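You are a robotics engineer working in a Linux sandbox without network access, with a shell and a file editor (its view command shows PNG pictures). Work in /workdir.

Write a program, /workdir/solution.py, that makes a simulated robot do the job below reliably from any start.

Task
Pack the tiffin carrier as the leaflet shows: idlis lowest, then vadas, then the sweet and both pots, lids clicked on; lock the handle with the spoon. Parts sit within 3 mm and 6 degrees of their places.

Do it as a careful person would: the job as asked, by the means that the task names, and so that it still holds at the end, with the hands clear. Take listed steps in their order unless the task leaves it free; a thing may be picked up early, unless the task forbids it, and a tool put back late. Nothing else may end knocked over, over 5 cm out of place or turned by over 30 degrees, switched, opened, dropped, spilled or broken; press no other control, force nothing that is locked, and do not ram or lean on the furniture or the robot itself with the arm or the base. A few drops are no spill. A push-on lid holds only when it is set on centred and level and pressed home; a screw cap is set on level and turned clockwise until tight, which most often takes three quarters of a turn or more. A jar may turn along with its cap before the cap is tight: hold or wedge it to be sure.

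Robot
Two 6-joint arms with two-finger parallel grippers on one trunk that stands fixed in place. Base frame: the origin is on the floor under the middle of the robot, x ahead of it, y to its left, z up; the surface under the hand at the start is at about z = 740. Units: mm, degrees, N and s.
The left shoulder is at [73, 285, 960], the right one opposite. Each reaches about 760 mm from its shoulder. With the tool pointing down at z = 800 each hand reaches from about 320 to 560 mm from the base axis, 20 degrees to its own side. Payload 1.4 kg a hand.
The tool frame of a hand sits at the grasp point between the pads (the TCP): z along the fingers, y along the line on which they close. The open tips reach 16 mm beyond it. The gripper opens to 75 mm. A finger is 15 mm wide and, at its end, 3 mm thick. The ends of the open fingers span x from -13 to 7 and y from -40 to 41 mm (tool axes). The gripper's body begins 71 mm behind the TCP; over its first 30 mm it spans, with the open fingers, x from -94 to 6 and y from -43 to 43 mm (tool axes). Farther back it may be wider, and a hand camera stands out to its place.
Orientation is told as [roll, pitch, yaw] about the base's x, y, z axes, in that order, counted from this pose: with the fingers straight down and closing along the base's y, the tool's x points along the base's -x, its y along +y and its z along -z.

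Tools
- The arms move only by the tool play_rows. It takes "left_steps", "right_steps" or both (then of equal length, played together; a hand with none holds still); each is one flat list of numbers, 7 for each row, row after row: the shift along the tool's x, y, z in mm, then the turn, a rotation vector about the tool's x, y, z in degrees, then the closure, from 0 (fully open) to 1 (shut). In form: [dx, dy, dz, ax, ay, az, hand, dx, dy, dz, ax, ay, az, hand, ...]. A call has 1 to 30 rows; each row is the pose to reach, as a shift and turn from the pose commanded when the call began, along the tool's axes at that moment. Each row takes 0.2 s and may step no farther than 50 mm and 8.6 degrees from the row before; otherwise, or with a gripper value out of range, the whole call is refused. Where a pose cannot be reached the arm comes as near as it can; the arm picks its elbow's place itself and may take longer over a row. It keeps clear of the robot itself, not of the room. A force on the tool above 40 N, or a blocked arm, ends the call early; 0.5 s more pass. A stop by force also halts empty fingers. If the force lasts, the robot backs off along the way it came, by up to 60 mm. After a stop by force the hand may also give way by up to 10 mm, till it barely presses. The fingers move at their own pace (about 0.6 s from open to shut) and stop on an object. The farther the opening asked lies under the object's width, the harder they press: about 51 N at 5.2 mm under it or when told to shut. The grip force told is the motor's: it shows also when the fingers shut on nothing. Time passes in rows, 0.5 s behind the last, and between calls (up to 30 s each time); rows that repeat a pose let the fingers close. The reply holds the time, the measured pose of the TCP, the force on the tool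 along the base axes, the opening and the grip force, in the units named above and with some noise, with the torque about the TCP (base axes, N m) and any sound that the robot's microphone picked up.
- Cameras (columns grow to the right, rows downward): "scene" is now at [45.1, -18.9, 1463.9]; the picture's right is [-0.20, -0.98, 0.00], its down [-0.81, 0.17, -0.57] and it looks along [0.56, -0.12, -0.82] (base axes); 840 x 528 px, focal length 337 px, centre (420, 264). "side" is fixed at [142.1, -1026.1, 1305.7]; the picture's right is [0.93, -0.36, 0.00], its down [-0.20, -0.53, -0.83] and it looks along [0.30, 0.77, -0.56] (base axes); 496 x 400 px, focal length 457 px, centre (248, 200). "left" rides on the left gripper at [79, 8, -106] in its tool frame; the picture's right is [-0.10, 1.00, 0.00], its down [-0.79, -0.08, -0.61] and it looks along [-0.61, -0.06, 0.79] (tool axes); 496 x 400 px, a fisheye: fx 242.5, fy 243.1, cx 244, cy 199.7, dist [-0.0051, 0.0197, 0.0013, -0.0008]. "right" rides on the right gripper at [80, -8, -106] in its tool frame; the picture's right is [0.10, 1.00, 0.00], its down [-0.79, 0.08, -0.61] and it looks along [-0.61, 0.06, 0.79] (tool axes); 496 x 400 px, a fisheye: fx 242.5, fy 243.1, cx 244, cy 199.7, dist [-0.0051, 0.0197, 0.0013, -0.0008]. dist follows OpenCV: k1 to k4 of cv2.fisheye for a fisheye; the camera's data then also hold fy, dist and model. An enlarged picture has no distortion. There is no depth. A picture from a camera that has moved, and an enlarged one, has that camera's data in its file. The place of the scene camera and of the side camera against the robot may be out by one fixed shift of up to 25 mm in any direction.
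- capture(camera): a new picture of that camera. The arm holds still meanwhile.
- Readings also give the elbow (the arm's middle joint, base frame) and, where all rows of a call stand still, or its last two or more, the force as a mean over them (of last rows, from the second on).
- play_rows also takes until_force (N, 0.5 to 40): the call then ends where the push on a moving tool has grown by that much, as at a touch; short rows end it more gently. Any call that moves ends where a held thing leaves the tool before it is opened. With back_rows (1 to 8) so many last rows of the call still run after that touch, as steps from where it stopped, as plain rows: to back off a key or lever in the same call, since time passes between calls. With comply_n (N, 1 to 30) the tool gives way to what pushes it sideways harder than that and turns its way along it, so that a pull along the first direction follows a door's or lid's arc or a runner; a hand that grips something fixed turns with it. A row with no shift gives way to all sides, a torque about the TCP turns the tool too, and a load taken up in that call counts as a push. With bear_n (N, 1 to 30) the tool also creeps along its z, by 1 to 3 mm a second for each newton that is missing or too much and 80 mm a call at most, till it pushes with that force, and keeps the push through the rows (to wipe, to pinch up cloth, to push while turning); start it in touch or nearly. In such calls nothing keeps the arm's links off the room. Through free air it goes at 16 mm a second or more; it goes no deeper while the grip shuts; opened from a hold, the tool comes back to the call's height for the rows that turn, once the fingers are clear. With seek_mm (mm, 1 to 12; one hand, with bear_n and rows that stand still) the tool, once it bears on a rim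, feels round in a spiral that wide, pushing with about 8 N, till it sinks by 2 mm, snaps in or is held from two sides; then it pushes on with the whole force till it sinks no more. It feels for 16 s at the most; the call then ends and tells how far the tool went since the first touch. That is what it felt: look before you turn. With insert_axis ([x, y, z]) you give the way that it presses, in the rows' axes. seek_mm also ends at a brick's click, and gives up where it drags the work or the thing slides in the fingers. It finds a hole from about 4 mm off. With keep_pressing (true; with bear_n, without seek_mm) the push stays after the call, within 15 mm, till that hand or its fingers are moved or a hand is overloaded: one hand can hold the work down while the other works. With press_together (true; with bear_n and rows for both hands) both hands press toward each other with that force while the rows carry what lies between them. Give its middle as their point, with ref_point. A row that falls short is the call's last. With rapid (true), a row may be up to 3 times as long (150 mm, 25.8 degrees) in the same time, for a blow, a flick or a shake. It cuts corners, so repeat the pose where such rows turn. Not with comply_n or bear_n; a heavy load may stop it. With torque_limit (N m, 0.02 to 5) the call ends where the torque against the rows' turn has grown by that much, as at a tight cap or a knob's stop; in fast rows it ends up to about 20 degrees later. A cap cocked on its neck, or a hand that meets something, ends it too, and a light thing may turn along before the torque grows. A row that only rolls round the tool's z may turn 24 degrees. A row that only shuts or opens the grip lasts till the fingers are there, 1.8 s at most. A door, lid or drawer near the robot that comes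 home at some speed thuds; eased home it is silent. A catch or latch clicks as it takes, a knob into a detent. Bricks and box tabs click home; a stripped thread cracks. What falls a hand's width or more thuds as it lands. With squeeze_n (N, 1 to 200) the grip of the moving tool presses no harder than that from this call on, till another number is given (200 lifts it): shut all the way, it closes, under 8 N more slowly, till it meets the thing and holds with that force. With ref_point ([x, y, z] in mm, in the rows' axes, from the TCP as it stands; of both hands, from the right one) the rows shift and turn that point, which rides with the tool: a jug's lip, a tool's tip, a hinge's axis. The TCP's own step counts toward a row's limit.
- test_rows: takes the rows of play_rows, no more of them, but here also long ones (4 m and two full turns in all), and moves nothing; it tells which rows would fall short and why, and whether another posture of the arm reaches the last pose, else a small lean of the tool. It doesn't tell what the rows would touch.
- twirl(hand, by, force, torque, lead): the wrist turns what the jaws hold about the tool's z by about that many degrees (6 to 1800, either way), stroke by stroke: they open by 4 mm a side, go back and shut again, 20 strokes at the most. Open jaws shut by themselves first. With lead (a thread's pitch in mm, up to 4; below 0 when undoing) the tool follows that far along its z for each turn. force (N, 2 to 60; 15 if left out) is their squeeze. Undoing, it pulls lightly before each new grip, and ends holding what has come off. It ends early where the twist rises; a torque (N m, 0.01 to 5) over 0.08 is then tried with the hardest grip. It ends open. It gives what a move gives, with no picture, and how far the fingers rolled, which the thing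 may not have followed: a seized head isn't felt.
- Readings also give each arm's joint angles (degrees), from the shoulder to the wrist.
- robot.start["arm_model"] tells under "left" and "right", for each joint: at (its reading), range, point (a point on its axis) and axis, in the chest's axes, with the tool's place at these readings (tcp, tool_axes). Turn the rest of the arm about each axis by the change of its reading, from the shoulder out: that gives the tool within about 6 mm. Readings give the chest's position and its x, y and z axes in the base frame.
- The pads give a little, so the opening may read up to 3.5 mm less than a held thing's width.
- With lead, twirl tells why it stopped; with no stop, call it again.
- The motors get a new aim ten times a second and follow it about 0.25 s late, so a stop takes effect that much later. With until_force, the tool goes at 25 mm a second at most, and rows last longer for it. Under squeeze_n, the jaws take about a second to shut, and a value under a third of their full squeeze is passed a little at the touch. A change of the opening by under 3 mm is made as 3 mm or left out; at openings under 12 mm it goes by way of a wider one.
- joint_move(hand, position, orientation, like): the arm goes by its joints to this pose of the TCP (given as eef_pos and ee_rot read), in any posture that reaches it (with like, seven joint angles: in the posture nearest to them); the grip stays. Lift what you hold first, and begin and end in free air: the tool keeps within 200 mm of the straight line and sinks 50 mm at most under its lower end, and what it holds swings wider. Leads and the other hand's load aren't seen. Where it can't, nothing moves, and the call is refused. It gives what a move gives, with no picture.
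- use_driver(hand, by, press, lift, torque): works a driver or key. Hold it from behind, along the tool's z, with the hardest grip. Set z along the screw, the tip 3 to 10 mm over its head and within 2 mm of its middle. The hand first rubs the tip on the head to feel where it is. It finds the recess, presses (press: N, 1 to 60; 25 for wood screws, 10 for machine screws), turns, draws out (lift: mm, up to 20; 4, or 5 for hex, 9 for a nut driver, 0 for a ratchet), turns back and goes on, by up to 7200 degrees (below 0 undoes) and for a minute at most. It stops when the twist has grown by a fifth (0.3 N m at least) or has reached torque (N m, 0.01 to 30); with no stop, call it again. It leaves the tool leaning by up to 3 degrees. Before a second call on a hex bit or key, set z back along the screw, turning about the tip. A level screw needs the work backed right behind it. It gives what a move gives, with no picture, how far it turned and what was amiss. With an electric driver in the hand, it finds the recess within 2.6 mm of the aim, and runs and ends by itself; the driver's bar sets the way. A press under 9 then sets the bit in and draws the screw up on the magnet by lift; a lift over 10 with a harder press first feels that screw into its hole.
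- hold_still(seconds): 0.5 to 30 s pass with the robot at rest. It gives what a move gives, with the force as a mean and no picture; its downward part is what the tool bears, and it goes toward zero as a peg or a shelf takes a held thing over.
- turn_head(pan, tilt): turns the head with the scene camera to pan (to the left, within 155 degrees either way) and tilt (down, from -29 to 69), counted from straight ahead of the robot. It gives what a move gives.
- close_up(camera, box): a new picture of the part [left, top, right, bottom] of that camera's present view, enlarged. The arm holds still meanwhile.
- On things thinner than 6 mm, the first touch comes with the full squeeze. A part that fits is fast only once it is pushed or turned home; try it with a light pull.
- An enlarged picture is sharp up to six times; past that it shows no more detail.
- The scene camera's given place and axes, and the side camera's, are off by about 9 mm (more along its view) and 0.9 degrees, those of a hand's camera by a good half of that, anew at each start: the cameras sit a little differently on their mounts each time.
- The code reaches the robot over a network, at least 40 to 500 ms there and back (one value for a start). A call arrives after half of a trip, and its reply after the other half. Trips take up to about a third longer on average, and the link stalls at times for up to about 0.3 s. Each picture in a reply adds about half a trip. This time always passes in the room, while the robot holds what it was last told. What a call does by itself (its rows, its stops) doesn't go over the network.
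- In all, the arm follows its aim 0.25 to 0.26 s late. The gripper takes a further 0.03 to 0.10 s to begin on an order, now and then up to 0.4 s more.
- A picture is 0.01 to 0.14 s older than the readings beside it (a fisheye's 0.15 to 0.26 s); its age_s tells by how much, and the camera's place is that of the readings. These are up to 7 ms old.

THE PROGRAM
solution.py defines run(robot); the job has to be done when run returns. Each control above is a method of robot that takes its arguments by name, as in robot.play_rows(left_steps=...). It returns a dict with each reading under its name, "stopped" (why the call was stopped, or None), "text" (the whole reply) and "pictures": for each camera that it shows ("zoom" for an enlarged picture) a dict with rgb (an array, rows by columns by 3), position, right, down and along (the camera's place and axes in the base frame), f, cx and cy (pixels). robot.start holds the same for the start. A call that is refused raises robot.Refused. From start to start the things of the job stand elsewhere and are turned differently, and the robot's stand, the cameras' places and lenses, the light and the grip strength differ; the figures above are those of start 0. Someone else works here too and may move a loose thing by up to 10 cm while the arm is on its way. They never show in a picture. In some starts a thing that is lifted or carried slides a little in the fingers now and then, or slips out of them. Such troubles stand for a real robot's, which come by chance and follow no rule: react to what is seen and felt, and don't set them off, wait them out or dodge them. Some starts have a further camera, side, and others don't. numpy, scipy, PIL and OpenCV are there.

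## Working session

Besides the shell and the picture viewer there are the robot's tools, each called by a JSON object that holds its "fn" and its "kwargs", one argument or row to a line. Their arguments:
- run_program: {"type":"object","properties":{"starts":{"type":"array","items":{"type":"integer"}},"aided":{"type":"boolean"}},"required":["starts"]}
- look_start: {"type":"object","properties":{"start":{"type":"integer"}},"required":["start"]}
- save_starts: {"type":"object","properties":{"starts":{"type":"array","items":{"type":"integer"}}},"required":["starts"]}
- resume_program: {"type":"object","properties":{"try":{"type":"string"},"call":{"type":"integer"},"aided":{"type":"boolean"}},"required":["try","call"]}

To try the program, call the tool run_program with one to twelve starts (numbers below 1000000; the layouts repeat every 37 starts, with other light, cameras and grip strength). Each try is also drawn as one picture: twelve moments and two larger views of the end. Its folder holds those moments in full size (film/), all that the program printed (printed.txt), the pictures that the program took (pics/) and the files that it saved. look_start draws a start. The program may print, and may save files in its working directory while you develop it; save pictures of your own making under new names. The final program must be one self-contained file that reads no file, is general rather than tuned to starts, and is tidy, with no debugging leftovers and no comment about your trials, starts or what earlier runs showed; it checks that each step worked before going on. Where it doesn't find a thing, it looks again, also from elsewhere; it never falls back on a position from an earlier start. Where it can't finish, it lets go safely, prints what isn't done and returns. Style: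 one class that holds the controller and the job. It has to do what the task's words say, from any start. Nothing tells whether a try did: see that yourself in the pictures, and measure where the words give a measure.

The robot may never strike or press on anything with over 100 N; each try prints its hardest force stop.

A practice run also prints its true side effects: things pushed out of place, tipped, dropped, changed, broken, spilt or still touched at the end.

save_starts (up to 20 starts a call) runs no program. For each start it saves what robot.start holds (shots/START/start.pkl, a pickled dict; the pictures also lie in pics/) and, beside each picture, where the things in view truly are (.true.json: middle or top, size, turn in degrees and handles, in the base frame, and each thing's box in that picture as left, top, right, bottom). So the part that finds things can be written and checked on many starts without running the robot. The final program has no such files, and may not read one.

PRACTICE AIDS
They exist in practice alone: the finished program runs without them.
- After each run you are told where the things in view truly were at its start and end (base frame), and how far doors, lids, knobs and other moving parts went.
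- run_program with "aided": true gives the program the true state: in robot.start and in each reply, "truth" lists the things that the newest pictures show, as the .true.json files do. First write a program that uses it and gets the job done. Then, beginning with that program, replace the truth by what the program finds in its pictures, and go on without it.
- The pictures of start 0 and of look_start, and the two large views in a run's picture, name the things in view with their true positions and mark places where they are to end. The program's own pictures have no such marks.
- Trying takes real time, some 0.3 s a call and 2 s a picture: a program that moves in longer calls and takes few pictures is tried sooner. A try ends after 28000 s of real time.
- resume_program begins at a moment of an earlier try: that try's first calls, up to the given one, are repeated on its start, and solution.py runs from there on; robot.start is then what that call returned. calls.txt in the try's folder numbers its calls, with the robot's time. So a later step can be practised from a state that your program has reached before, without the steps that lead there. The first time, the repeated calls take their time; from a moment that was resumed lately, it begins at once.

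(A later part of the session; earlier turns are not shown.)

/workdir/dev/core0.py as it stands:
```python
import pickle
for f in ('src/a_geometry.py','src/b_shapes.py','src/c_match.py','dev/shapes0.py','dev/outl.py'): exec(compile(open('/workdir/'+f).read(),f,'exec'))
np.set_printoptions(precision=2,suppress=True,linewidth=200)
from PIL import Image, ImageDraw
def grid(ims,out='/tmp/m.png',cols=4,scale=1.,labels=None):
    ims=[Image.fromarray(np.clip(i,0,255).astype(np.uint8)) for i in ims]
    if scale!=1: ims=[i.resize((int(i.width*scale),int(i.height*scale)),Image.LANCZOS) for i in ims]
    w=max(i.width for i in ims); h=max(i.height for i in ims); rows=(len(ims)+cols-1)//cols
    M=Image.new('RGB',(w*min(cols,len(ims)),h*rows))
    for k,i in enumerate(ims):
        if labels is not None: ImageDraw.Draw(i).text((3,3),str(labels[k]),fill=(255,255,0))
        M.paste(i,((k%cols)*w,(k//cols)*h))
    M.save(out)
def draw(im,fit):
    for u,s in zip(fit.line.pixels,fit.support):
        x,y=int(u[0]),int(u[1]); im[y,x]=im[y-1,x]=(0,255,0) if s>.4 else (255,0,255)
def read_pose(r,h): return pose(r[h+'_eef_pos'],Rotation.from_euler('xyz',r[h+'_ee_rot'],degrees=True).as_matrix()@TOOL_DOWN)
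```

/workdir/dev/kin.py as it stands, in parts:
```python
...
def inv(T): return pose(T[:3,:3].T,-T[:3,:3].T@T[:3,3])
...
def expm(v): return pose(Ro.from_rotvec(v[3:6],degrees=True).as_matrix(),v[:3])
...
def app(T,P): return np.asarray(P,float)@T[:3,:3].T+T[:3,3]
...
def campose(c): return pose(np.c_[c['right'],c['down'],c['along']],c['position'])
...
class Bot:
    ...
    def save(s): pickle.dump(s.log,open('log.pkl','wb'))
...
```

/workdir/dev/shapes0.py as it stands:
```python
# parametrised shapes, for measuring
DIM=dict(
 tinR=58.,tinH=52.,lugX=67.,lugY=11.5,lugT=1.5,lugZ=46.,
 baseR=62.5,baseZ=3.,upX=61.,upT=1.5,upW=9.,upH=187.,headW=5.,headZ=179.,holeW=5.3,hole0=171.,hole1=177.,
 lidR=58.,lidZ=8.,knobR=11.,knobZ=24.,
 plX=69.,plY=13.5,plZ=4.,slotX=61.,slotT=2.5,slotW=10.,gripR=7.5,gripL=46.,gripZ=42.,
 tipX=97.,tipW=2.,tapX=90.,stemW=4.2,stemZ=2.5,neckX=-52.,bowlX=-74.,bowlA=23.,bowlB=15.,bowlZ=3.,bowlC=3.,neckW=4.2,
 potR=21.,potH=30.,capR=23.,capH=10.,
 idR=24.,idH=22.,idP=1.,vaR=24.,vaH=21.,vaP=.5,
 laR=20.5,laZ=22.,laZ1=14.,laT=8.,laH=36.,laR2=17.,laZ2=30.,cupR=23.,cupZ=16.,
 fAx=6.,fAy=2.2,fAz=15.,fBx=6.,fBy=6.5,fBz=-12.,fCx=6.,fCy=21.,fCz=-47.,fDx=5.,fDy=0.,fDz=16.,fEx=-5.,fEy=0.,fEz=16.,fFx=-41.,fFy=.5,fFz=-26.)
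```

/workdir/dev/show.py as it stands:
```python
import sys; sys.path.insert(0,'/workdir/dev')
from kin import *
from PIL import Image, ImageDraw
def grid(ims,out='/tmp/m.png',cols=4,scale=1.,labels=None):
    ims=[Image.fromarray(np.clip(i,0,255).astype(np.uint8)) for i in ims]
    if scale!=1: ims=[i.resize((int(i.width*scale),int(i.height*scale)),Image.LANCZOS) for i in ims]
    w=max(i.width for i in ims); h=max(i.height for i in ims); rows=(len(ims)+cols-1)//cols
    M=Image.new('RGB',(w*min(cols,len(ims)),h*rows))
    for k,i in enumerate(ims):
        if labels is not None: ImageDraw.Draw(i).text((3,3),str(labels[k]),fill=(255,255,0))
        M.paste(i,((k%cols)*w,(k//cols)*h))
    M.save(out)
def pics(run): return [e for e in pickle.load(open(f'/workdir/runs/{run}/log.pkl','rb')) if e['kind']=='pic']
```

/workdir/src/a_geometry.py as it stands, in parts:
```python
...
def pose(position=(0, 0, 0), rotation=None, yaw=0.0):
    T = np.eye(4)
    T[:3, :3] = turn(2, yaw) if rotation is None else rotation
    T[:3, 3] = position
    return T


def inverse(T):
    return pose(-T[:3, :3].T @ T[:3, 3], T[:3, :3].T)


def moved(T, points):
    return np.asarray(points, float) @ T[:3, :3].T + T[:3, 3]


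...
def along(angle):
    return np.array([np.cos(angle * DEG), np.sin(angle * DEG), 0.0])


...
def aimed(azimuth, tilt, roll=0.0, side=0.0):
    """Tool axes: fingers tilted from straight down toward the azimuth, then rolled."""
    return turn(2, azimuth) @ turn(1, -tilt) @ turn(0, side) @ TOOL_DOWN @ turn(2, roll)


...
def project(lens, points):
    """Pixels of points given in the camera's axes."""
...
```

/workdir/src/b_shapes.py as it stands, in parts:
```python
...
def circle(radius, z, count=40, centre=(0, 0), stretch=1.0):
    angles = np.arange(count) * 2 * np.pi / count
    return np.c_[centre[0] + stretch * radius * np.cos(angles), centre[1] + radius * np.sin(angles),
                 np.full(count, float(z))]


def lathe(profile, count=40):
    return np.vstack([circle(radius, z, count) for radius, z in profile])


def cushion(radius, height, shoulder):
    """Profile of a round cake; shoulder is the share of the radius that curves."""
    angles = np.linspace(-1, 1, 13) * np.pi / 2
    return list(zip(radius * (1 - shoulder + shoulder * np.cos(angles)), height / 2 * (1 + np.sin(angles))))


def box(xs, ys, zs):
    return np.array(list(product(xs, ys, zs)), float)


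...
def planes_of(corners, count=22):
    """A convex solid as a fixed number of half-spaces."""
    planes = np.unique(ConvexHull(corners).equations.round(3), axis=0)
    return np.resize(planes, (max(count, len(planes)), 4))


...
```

View /tmp/m.png

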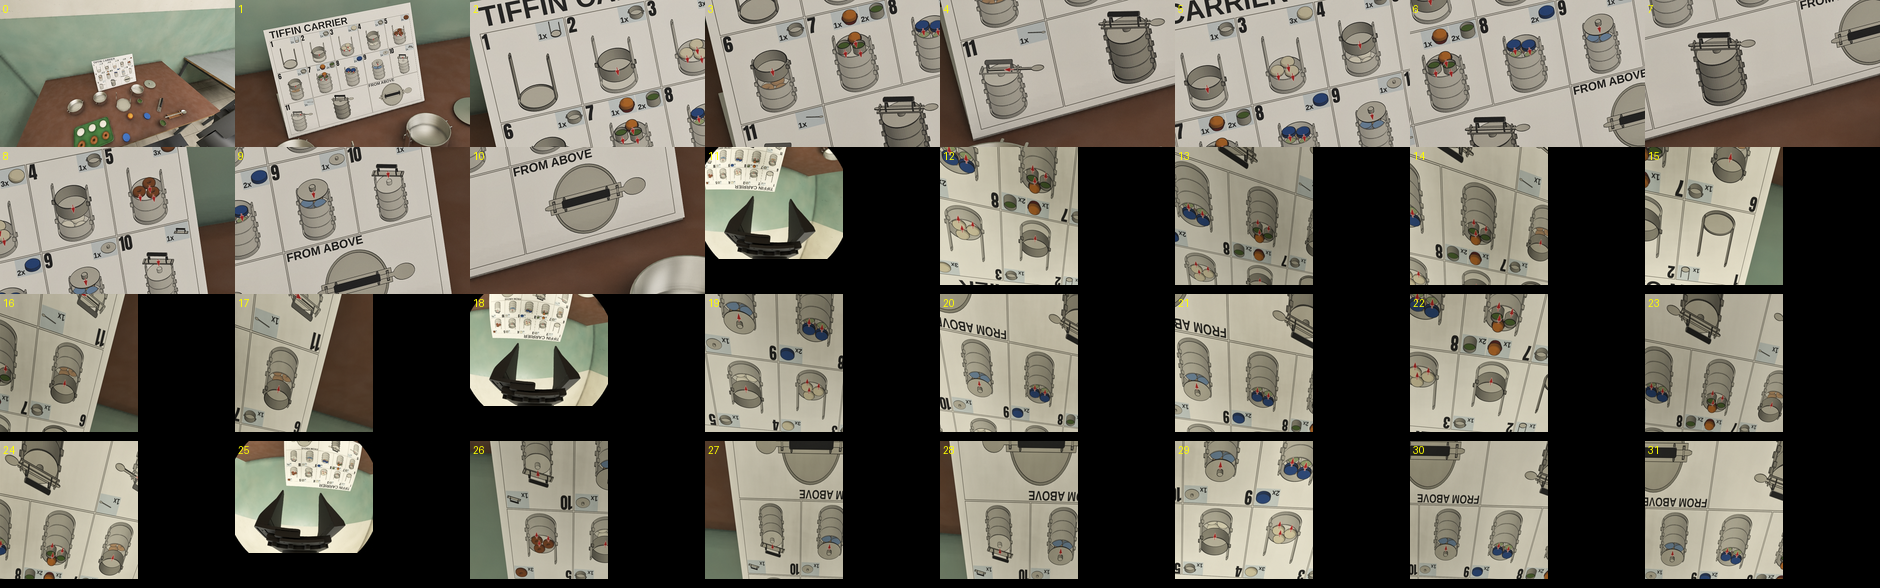

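```bash
cd /workdir; cat > dev/leaf.py <<'EOF'
import sys; sys.path.insert(0,'/workdir/dev')
from show import *
import cv2
from scipy.optimize import least_squares
P=[p['pic'] for p in pics('010_start0')]
c=P[1]; im=c['rgb']
m=((im.min(2)>120)&(np.ptp(im.astype(int),axis=2)<25)).astype(np.uint8)
m=cv2.morphologyEx(m,cv2.MORPH_CLOSE,np.ones((5,5)))
cs=max(cv2.findContours(m,cv2.RETR_EXTERNAL,cv2.CHAIN_APPROX_NONE)[0],key=cv2.contourArea)
q=cv2.approxPolyDP(cs,20,True)[:,0].astype(float)+.5; print(q)
q=q[np.argsort(np.arctan2(*(q-q.mean(0)).T[::-1]))]; print(q)
C=campose(c)
def model(v):
    T=expm(np.r_[v[:3],v[3:6]]); return T,app(T,[[0,v[6]/2,v[7]],[0,-v[6]/2,v[7]],[0,-v[6]/2,0],[0,v[6]/2,0]])
def res(v):
    T,X=model(v); return np.r_[(project(c,app(inv(C),X))-q).ravel(),v[2]-745,v[3]*.1]
s=least_squares(res,[690,-200,745,0,22,0,420,330]); print(s.x,s.fun)
T,X=model(s.x); W,H=s.x[6:]
k=6
ys,zs=np.meshgrid(W/2-np.arange(int(W*k))/k,H-np.arange(int(H*k))/k)
pts=app(T,np.c_[0*ys.ravel(),ys.ravel(),zs.ravel()])
out=np.zeros(ys.shape+(3,),np.uint8)
for c2 in P[1:11]:
    u=project(c2,app(inv(campose(c2)),pts)).reshape(ys.shape+(2,)).astype(np.float32)-.5
    ok=(u>1).all(2)&(u<[838,526]).all(2)
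    out[ok]=cv2.remap(c2['rgb'],u,None,cv2.INTER_CUBIC)[ok]
Image.fromarray(out).save('/workdir/dev/leaflet.png'); print(out.shape)
Image.fromarray(out).resize((out.shape[1]*6//10,out.shape[0]*6//10),Image.LANCZOS).save('/tmp/m.png')
EOF
python3 dev/leaf.py
```

```text
[[625.5   8.5]
 [101.5 109.5]
 [192.5 496.5]
 [676.5 360.5]]
[[101.5 109.5]
 [625.5   8.5]
 [676.5 360.5]
 [192.5 496.5]]
[ 723.35 -215.85  745.     -1.71   29.72    5.26  426.34  305.19] [-0.11 -0.05  0.03  0.08 -0.01 -0.01  0.11 -0.02 -0.   -0.17]
(1831, 2558, 3)
```

View /tmp/m.png

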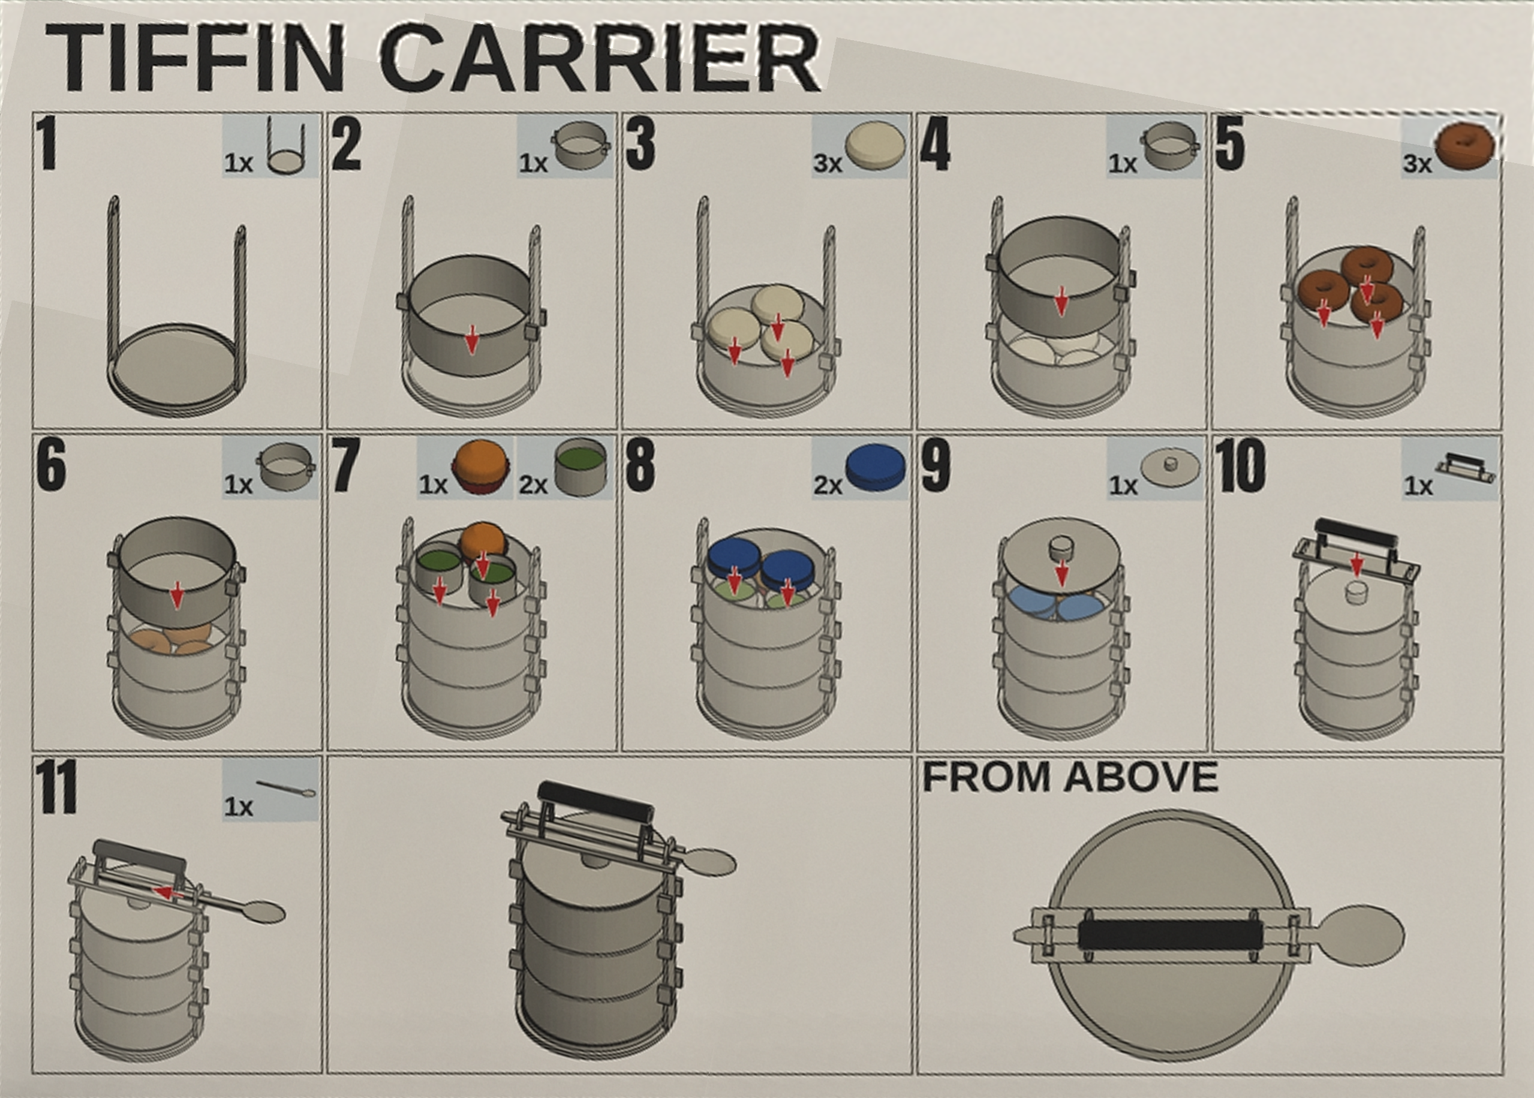

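```bash
cd /workdir; cat > dev/study.py <<'EOF'
import sys; sys.path.insert(0,'/workdir/dev')
from core0 import *
from scipy.optimize import differential_evolution
def thick(z): return np.interp(z,[-66,-61,-46.6,-11.6,16],[24,23,22.3,7.6,2.8])
def back(z): return np.interp(z,[-66,-50,-47,-40,-26,16],[-95,-95,-74,-57,-41,-5.4])
Z=[16,-11.6,-26,-40,-46.6,-50,-68]
FING=[np.vstack([box((back(z),6.5),(0,thick(z)),(z,)) for z in Z[i:i+2]]) for i in range(len(Z)-1)]
BODY=[box((-94,6),(-43,43),(-68,-84)),np.vstack([circle(29,z,12,(-44,0)) for z in(-83,-205)]),box((-94,-72),(-20,20),(-83,-105)),box((-16,75),(-12,12),(-125,-108)),box((68,106),(-22,22),(-136,-98))]
pl=lambda L: np.array([planes_of(c,16) for c in L])
FP,BP=pl(FING),pl(BODY)
def dist(P,planes): return (planes[...,:3]@P.T+planes[...,3:]).max(1).min(0)
def clear(T,gap,P):
    Q=moved(inverse(T),P); F=Q.copy(); F[:,1]=np.abs(F[:,1])-gap/2
    return np.minimum(dist(F,FP),dist(Q,BP))
def world(level,others,kind):
    fl=3.5+46*level; rim=53+46*level
    ups=np.vstack([box((s*59.5,s*62.5),(-9,-3,3,9),np.arange(rim,180,4)) for s in(-1,1)]+[box((s*59.5,),(-5,0,5),(183,187)) for s in(-1,1)])
    wall=np.vstack([circle(r,z,90) for r,z in((56.5,rim),(56.5,rim-15),(54.5,fl+5))])
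    food=[]
    for (x,y),k in others:
        prof={'cake':cushion(24,22,.5)[4:],'pot':[(21,15),(21,30)],'capped':[(23,22),(23,32)],'laddoo':[(22,8),(23.5,16),(20,28),(9,36)]}[k]
        food.append(lathe(prof,24)+[x,y,fl])
    return fl,dict(up=ups,wall=wall,food=np.vstack(food) if food else np.array([[0,0,-999.]]))
def tool(v,place,fl):
    yaw,th,ph,off,tip=v
    R=aimed(yaw,th,0,ph)
    low=min((R@np.array(p))[2] for p in([6.5,27,16],[6.5,-27,16],[-5.4,27,16],[-5.4,-27,16]))
    p=np.r_[place,fl+tip-low]
    # shift horizontally so that the pads' middle (z=8) lies 'off' behind the piece's middle
    mid=R@[0,0,8.]; d=along(yaw)*off
    return pose(p-[mid[0],mid[1],0]+d,R)
if __name__=='__main__':
  P0,P1,P2=(0,30),(-26,-15),(26,-15)
  for name,level,place,others,gap,tipmax in (('idli P2',0,P2,[(P1,'cake')],54,5),('vada P2',1,P2,[(P1,'cake')],54,5),('idli P0',0,P0,[(P1,'cake'),(P2,'cake')],54,5),
      ('pot P2',2,P2,[(P1,'pot'),(P0,'laddoo')],48,18),('pot P2 no laddoo',2,P2,[(P1,'pot')],48,18),('laddoo',2,P0,[(P1,'pot'),(P2,'pot')],50,16),('cap',2,P2,[(P1,'capped'),(P0,'laddoo')],52,27)):
    fl,W=world(level,others,None); allp=np.vstack(list(W.values()))
    for (t0,t1,phm,om) in ((-5,0,0,0),(-5,0,0,6),(-5,5,6,6),(10,12,0,6),(10,12,6,6),(20,22,0,6),(20,22,6,6),(30,32,6,6)):
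        f=lambda v:-clear(tool(v,place,fl),gap,allp).min()
        s=differential_evolution(f,[(-90,270),(t0,t1),(-phm,phm+.01),(-om,om+.01),(tipmax-3,tipmax)],maxiter=25,popsize=10,seed=1,polish=False)
        T=tool(s.x,place,fl)
        print(name,s.x.round(1),{k:round(float(clear(T,gap,p).min()),1) for k,p in W.items()},flush=True)
EOF
time python3 dev/study.py
```

```text
idli P2 [231.3  -0.1   0.    0.    5. ] {'up': -0.8, 'wall': 0.2, 'food': -0.8}
idli P2 [239.   -0.1   0.   -6.    4.8] {'up': 4.4, 'wall': 0.5, 'food': 0.6}
idli P2 [243.8   4.5  -2.6  -5.5   4.9] {'up': 1.3, 'wall': 1.4, 'food': 1.4}
idli P2 [157.6  11.5   0.    6.    4.3] {'up': -1.1, 'wall': -1.1, 'food': 6.7}
idli P2 [236.2  10.2  -0.8  -0.9   4.8] {'up': 0.8, 'wall': 0.7, 'food': 1.0}
idli P2 [168.8  20.    0.    3.9   4.8] {'up': -3.1, 'wall': -3.2, 'food': 14.3}
idli P2 [181.5  20.1  -2.4   2.6   5. ] {'up': -2.0, 'wall': -1.9, 'food': 18.5}
idli P2 [12.7 30.3 -6.  -5.9  4.7] {'up': -1.2, 'wall': -1.4, 'food': 14.1}
vada P2 [228.8  -0.6   0.    0.    5. ] {'up': -0.0, 'wall': -0.0, 'food': -0.0}
vada P2 [239.2  -0.    0.   -6.    5. ] {'up': 4.5, 'wall': 0.5, 'food': 0.6}
vada P2 [243.1   4.   -2.7  -5.9   4.6] {'up': 1.5, 'wall': 1.4, 'food': 1.7}
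vada P2 [157.7  11.4   0.    6.    4.6] {'up': -1.1, 'wall': -1.1, 'food': 6.8}
vada P2 [236.2  10.1  -0.8  -1.1   4.5] {'up': 0.8, 'wall': 0.8, 'food': 1.0}
vada P2 [174.2  20.5   0.    2.7   4.9] {'up': -2.7, 'wall': -2.6, 'food': 16.9}
vada P2 [180.6  20.   -2.3   2.1   5. ] {'up': -1.5, 'wall': -1.8, 'food': 18.8}
vada P2 [34.2 32.   6.  -5.9  5. ] {'up': -0.4, 'wall': -0.5, 'food': 6.6}
idli P0 [-90.   -5.    0.    0.    3.7] {'up': 7.1, 'wall': 3.0, 'food': 3.3}
idli P0 [269.9  -5.    0.    0.7   4.8] {'up': 7.2, 'wall': 3.5, 'food': 3.5}
idli P0 [-90.   -4.2   0.4   1.    4.8] {'up': 7.1, 'wall': 3.5, 'food': 3.5}
idli P0 [90.1 10.1  0.  -5.4  2.3] {'up': 6.8, 'wall': -0.6, 'food': 8.8}
idli P0 [265.9  10.6  -2.    5.8   5. ] {'up': 6.5, 'wall': 1.4, 'food': 2.2}
idli P0 [190.9  22.    0.    4.6   3.4] {'up': -0.0, 'wall': -0.0, 'food': 0.3}
idli P0 [-17.9  21.1  -5.9  -0.3   4.9] {'up': 1.9, 'wall': 0.5, 'food': -0.8}
idli P0 [99.8 31.9 -5.  -5.5  4.9] {'up': 4.2, 'wall': 4.2, 'food': 4.2}
pot P2 [162.7  -1.2   0.    0.   18. ] {'up': 3.4, 'wall': 3.4, 'food': 3.4}
pot P2 [162.8  -4.6   0.   -1.1  17.9] {'up': 3.6, 'wall': 3.6, 'food': 3.6}
pot P2 [157.    3.8  -5.7   5.5  17.5] {'up': 5.1, 'wall': 4.7, 'food': 5.7}
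pot P2 [150.5  10.1   0.    5.   18. ] {'up': 5.9, 'wall': 5.9, 'food': 5.9}
pot P2 [153.9  10.4   3.8   4.6  18. ] {'up': 7.6, 'wall': 6.1, 'food': 6.0}
pot P2 [166.3  20.1   0.    6.   18. ] {'up': 3.3, 'wall': 1.1, 'food': 2.7}
pot P2 [166.6  20.5   5.9   4.6  17.7] {'up': 4.0, 'wall': 2.8, 'food': 2.8}
pot P2 [-22.   32.   -4.   -5.9  17.9] {'up': 7.4, 'wall': 7.4, 'food': 7.3}
pot P2 no laddoo [163.8  -4.6   0.    0.   18. ] {'up': 4.1, 'wall': 4.1, 'food': 9.1}
pot P2 no laddoo [164.4  -2.2   0.    5.9  18. ] {'up': 5.9, 'wall': 5.7, 'food': 5.7}
pot P2 no laddoo [168.3  -4.1   4.9   6.   17.9] {'up': 7.0, 'wall': 6.9, 'food': 8.5}
pot P2 no laddoo [150.6  10.2   0.    5.   18. ] {'up': 5.9, 'wall': 5.9, 'food': 5.9}
pot P2 no laddoo [158.7  10.    5.9   5.8  18. ] {'up': 11.7, 'wall': 7.0, 'food': 10.5}
pot P2 no laddoo [166.3  20.1   0.    6.   18. ] {'up': 3.3, 'wall': 1.1, 'food': 12.1}
pot P2 no laddoo [168.5  20.3   6.    5.7  17.7] {'up': 5.1, 'wall': 3.1, 'food': 14.3}
pot P2 no laddoo [-21.3  32.   -5.4  -6.   18. ] {'up': 7.5, 'wall': 7.6, 'food': 12.0}
laddoo [-90.   -0.1   0.    0.   16. ] {'up': 8.9, 'wall': 5.1, 'food': 5.1}
laddoo [-89.9  -2.3   0.   -1.2  15.9] {'up': 9.5, 'wall': 5.3, 'food': 5.2}
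laddoo [-90.   -1.6  -0.2  -0.7  15.9] {'up': 9.2, 'wall': 5.2, 'food': 5.2}
laddoo [-90.   10.4   0.    4.1  16. ] {'up': 8.5, 'wall': 4.7, 'food': 5.4}
laddoo [-89.8  11.   -0.1   4.5  15.9] {'up': 8.5, 'wall': 4.7, 'food': 5.2}
laddoo [266.4  20.2   0.    5.9  15.9] {'up': 10.0, 'wall': 2.3, 'food': 4.7}
laddoo [79.4 21.8  5.8 -5.9 15.9] {'up': 7.8, 'wall': 4.3, 'food': 4.6}
laddoo [90.  31.7  0.  -5.9 15.9] {'up': 8.3, 'wall': 6.7, 'food': 6.8}
cap [162.2  -5.    0.    0.   26.9] {'up': 4.6, 'wall': 4.5, 'food': 9.0}
cap [160.3  -1.5   0.    4.7  27. ] {'up': 6.6, 'wall': 6.6, 'food': 6.7}
cap [151.6   4.2   4.7   5.8  26.9] {'up': 9.7, 'wall': 8.7, 'food': 9.0}
cap [150.3  10.1   0.    5.1  27. ] {'up': 7.5, 'wall': 7.5, 'food': 7.5}
cap [153.8  10.2   5.9   4.9  27. ] {'up': 9.9, 'wall': 7.8, 'food': 10.0}
cap [162.   20.1   0.    6.   26.6] {'up': 4.3, 'wall': 3.9, 'food': 5.9}
cap [167.1  20.5   6.    5.8  26.8] {'up': 7.0, 'wall': 4.4, 'food': 4.5}
cap [-24.2  32.   -5.6  -6.   26.9] {'up': 8.4, 'wall': 8.2, 'food': 13.2}
real	1m45.821s
user	1m20.588s
sys	0m23.510s
```

```bash
cd /workdir; cat > dev/study2.py <<'EOF'
import sys; sys.path.insert(0,'/workdir/dev')
from study import *
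from scipy.optimize import minimize
P0,P1,P2=(0,30),(-26,-15),(25.3,-14.6)
fl,W=world(0,[(P1,'cake')],None); allp=np.vstack(list(W.values())).astype(np.float32)
gap=52
def run(tip,yaw0,tilts,phm,om):
    lo=np.array([yaw0-25,tilts[0],-phm,-om,tip]); hi=np.array([yaw0+25,tilts[1],phm,om,tip])
    f=lambda v:-clear(tool(v,P2,fl),gap,allp).min()
    rng=np.random.default_rng(0); V=rng.uniform(lo,hi,(60,5)); F=[f(v) for v in V]; v=V[np.argmin(F)]; fv=min(F)
    for k in range(240):
        w=np.clip(v+rng.normal(size=5)*(hi-lo)*.2*.985**k,lo,hi); fw=f(w)
        if fw<fv: v,fv=w,fw
    T=tool(v,P2,fl)
    print(v.round(1),{k:round(float(clear(T,gap,p).min()),1) for k,p in W.items()},flush=True)
for tip in (8,14,20):
    for yaw0,tilts in ((235,(-5,15)),(160,(-5,25)),(130,(-5,25)),(15,(20,40)),(50,(20,40))):
        for phm,om in ((0,4),(6,4),(12,4)): run(tip,yaw0,tilts,phm,om)
EOF
time OMP_NUM_THREADS=1 python3 dev/study2.py
```

```text
[236.6  -0.    0.   -3.6   8. ] {'up': 3.6, 'wall': -1.1, 'food': 1.8}
[248.5   4.8  -5.   -3.9   8. ] {'up': -0.1, 'wall': -0.1, 'food': 1.3}
[248.5   7.3  -4.9   1.1   8. ] {'up': -0.1, 'wall': -0.1, 'food': -0.0}
[161.1  10.5   0.    3.1   8. ] {'up': 0.4, 'wall': -0.0, 'food': 10.9}
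[162.9   8.5  -3.7   1.2   8. ] {'up': 0.1, 'wall': -0.2, 'food': 12.7}
[159.2   8.3  -3.8  -1.3   8. ] {'up': 0.4, 'wall': -0.1, 'food': 13.8}
[130.1  -4.9   0.    0.8   8. ] {'up': -0.3, 'wall': -0.3, 'food': -0.3}
[132.7  -4.6   3.1   3.5   8. ] {'up': 0.5, 'wall': 0.5, 'food': 0.7}
[134.1  -2.7   4.   -2.2   8. ] {'up': -0.2, 'wall': -0.2, 'food': 4.8}
[40.  38.2  0.   3.2  8. ] {'up': 0.7, 'wall': -2.7, 'food': 10.7}
[23.3 34.5 -6.   2.8  8. ] {'up': -1.6, 'wall': -1.8, 'food': 18.7}
[40.  39.2 12.   3.7  8. ] {'up': 1.3, 'wall': 0.8, 'food': 13.5}
[55.3 39.6  0.  -0.2  8. ] {'up': -1.4, 'wall': -1.4, 'food': 1.7}
[56.1 40.   6.  -0.7  8. ] {'up': -0.1, 'wall': -0.1, 'food': 2.5}
[47.1 40.  12.   2.3  8. ] {'up': 1.2, 'wall': 1.2, 'food': 8.9}
[240.    8.4   0.   -3.6  14. ] {'up': -0.6, 'wall': -1.3, 'food': 4.0}
[246.6   4.1  -4.7   1.3  14. ] {'up': -0.5, 'wall': -0.6, 'food': 1.6}
[244.1   1.   -3.9   1.1  14. ] {'up': -0.5, 'wall': -0.5, 'food': 1.7}
[159.7  10.9   0.    3.2  14. ] {'up': 0.7, 'wall': 0.7, 'food': 13.6}
[158.4  10.9  -2.6   2.1  14. ] {'up': 0.9, 'wall': 0.7, 'food': 14.1}
[160.3   8.5   0.8  -0.5  14. ] {'up': 0.7, 'wall': 0.7, 'food': 16.8}
[128.6  -5.    0.    3.7  14. ] {'up': 1.5, 'wall': 1.4, 'food': 1.4}
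[130.3  -4.8   1.9   3.7  14. ] {'up': 2.1, 'wall': 2.0, 'food': 2.6}
[129.9  -5.    1.7   4.   14. ] {'up': 2.2, 'wall': 2.2, 'food': 2.7}
[12.3 36.7  0.   2.4 14. ] {'up': 1.8, 'wall': -1.8, 'food': 22.4}
[ 0.8 35.1  2.8  3.8 14. ] {'up': -1.2, 'wall': -1.4, 'food': 25.4}
[ 4.  35.   1.4 -3.9 14. ] {'up': -0.8, 'wall': -0.8, 'food': 19.0}
[55.3 39.6  0.  -0.2 14. ] {'up': -1.4, 'wall': -1.4, 'food': 5.4}
[56.1 40.   6.   1.5 14. ] {'up': -0.4, 'wall': -0.4, 'food': 7.6}
[49.  40.  12.   1.7 14. ] {'up': 0.4, 'wall': 0.2, 'food': 11.4}
[240.    8.4   0.   -3.6  20. ] {'up': -0.9, 'wall': -1.3, 'food': 5.9}
[244.   -0.1  -4.1  -1.2  20. ] {'up': -0.9, 'wall': -0.9, 'food': 5.7}
[247.8   6.4  -5.    3.9  20. ] {'up': -0.7, 'wall': -0.8, 'food': 5.8}
[162.6  11.6   0.    3.   20. ] {'up': 2.5, 'wall': 2.5, 'food': 17.3}
[159.6  11.9  -3.9   3.4  20. ] {'up': 1.9, 'wall': 2.1, 'food': 16.4}
[157.2  13.6 -11.9   3.8  20. ] {'up': 1.4, 'wall': 1.4, 'food': 14.3}
[127.8  -5.    0.    4.   20. ] {'up': 2.6, 'wall': 3.7, 'food': 4.0}
[132.3  -4.8   5.2   4.   20. ] {'up': 3.0, 'wall': 3.0, 'food': 8.3}
[132.4  -5.    5.6   4.   20. ] {'up': 3.3, 'wall': 3.2, 'food': 8.6}
[13.5 39.9  0.  -4.  20. ] {'up': -0.7, 'wall': -0.7, 'food': 20.5}
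[23.1 37.4 -6.   2.7 20. ] {'up': -0.9, 'wall': -2.0, 'food': 25.4}
[-5.1 39.   8.5 -4.  20. ] {'up': 0.5, 'wall': 0.5, 'food': 23.4}
[55.3 39.6  0.  -0.2 20. ] {'up': -1.4, 'wall': -1.4, 'food': 8.5}
[56.2 40.   6.   0.4 20. ] {'up': -1.0, 'wall': -1.0, 'food': 9.3}
[48.6 40.  12.   4.  20. ] {'up': -0.4, 'wall': -0.4, 'food': 17.2}
real	0m39.750s
user	0m18.748s
sys	0m20.566s
```

```bash
cd /workdir; cat > dev/study3.py <<'EOF'
import os; os.environ['OPENBLAS_NUM_THREADS']='1'; os.environ['MALLOC_TRIM_THRESHOLD_']='1000000000'
import sys; sys.path.insert(0,'/workdir/dev')
from study import *
from scipy import ndimage
# distance grids
def sdf(planes,lo,hi,st=1.5):
    ax=[np.arange(a,b,st,dtype=np.float32) for a,b in zip(lo,hi)]; G=np.stack(np.meshgrid(*ax,indexing='ij'),-1)
    out=np.array([dist(g.reshape(-1,3),planes).reshape(g.shape[:2]) for g in G],np.float32)
    inside=out<=0; e=ndimage.distance_transform_edt(~inside)*st-st
    return np.maximum(out,np.where(inside,-99,e)).astype(np.float32),np.array(lo),st
FS=sdf(FP,(-120,-30,-90),(30,50,40)); BS=sdf(BP,(-120,-70,-230),(130,70,-40),2.)
def look(S,P): return ndimage.map_coordinates(S[0],((P-S[1])/S[2]).T,order=1,cval=30)
def clear(T,gap,P):
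    Q=moved(inverse(T),P); F=Q.copy(); F[:,1]=np.abs(F[:,1])-gap/2
    return np.minimum(look(FS,F),look(BS,Q))
def world2(level,others):
    fl,W=world(level,others,None); rim=53+46*level
    W['wall']=np.vstack([circle(r,z,90) for r,z in((56.5,rim),(54.5,fl+5))]+[circle(r,rim-(r-56.5),60) for r in(60,65)])
    return fl,W
def opt(f,lo,hi,n=50,m=200):
    lo=np.array(lo,float);hi=np.array(hi,float)
    rng=np.random.default_rng(0); V=rng.uniform(lo,hi,(n,len(lo))); F=[f(v) for v in V]; v=V[np.argmin(F)]; fv=min(F)
    for k in range(m):
        w=np.clip(v+rng.normal(size=len(lo))*(hi-lo)*.2*.984**k,lo,hi); fw=f(w)
        if fw<fv: v,fv=w,fw
    return v,fv
if __name__=='__main__':
    P1=(-26.8,-15.5); fl,W=world2(0,[(P1,'cake')]); hard=np.vstack([W['up'],W['wall']]); gap=52
    for Y in (-15,-8,0,8,15,22):
        X=P1[0]+np.sqrt(49.3**2-(Y-P1[1])**2); print('S',round(X,1),Y)
        for yaw0,tilts in ((250,(-5,15)),(160,(-5,25)),(115,(-5,20)),(115,(20,40)),(15,(20,40)),(65,(20,40))):
            def f(v):
                T=tool(v,(X,Y),fl); return -min(clear(T,gap,hard).min(),clear(T,gap,W['food']).min()+2)
            v,fv=opt(f,[yaw0-25,tilts[0],-8,-4,8],[yaw0+25,tilts[1],8,4,10]); T=tool(v,(X,Y),fl)
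            if fv<-1.5: print('   ',v.round(1),{k:round(float(clear(T,gap,p).min()),1) for k,p in W.items()},flush=True)
EOF
time python3 dev/study3.py
```

```text
S 22.5 -15
    [130.2  -4.8   3.2   2.7   9.4] {'up': 1.5, 'wall': 1.5, 'food': 0.5}
S 21.9 -8
    [127.3  -3.7  -2.1  -1.8   9.9] {'up': 1.9, 'wall': 1.6, 'food': -0.5}
S 20.0 0
    [238.3   3.4   8.    2.    9. ] {'up': 3.2, 'wall': 3.2, 'food': 2.1}
    [18.5 34.4  3.6 -4.  10. ] {'up': 3.3, 'wall': 3.4, 'food': 21.4}
S 16.5 8
    [247.8  -5.    7.7  -2.    8.4] {'up': 4.0, 'wall': 4.0, 'food': 3.3}
    [90.  32.4 -8.   0.9  9.1] {'up': 2.6, 'wall': 3.2, 'food': 1.6}
    [16.6 36.1  8.  -1.7  9.8] {'up': 4.1, 'wall': 6.0, 'food': 19.6}
    [90.  33.2 -8.  -3.  10. ] {'up': 2.6, 'wall': 2.6, 'food': 1.0}
S 11.9 15
    [260.1  -2.7   8.   -4.    9.4] {'up': 6.5, 'wall': 7.2, 'food': 4.5}
    [90.  32.3 -8.   0.1  9.5] {'up': 6.3, 'wall': 6.3, 'food': 4.5}
    [81.2 37.9 -8.   3.8  9.5] {'up': 6.8, 'wall': 6.9, 'food': 11.2}
S 5.2 22
    [260.8   0.9   1.4   1.7   9.1] {'up': 7.2, 'wall': 7.6, 'food': 5.2}
    [98.7 19.9 -8.  -3.9  9.8] {'up': 6.1, 'wall': 4.9, 'food': 2.9}
    [90.  37.3 -4.6 -1.9  9.1] {'up': 8.8, 'wall': 8.8, 'food': 6.8}
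    [88.1 30.6 -4.1 -3.9  9.7] {'up': 8.4, 'wall': 8.4, 'food': 6.7}
real	0m16.175s
user	0m13.024s
sys	0m1.853s
```

```bash
cd /workdir; cat > dev/study4.py <<'EOF'
import sys; sys.path.insert(0,'/workdir/dev')
from study3 import *
P1=(-26.5,-15.3); fl,W=world2(0,[(P1,'cake')]); hard=np.vstack([W['up'],W['wall']])
P=(25.6,-14.6)
for off in (8,12,15,18,-12,-16,-20,-23):
    ecc=max(0,off-6.5) if off>0 else max(0,-off-10.5); gap=2*np.sqrt(24**2-ecc**2)+4
    print('off',off,'gap',round(gap,1))
    for yaw0,tilts in ((250,(-5,15)),(170,(-5,25)),(135,(-5,20)),(115,(20,40)),(-25,(20,40)),(15,(20,40)),(65,(20,40))):
      for ph in (0,8):
        def f(v):
            T=tool(v,P,fl); return -min(clear(T,gap,hard).min(),clear(T,gap,W['food']).min()+2)
        v,fv=opt(f,[yaw0-25,tilts[0],-ph,off,7],[yaw0+25,tilts[1],ph,off,9]); T=tool(v,P,fl)
        if fv<-2.5: print('   ',v.round(1),{k:round(float(clear(T,gap,p).min()),1) for k,p in W.items()},flush=True)
EOF
time python3 dev/study4.py
```

```text
off 8 gap 51.9
off 12 gap 50.7
off 15 gap 48.9
off 18 gap 46.1
    [163.4  20.4   0.   18.    8.8] {'up': 3.0, 'wall': 2.9, 'food': 2.1}
    [162.6  20.7  -1.4  18.    8.9] {'up': 3.4, 'wall': 3.3, 'food': 1.5}
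off -12 gap 51.9
off -16 gap 50.7
off -20 gap 48.1
off -23 gap 45.0
real	0m37.372s
user	0m34.531s
sys	0m1.440s
```

```bash
cd /workdir; python3 -c "
import sys; sys.path.insert(0,'/workdir/dev')
from show import *
P=pics('006_start3')
grid([P[i]['pic']['rgb']**.6*12 for i in (0,4,8,2,6,10)],cols=3,scale=1.25)
"
```

```text
(no output)
```

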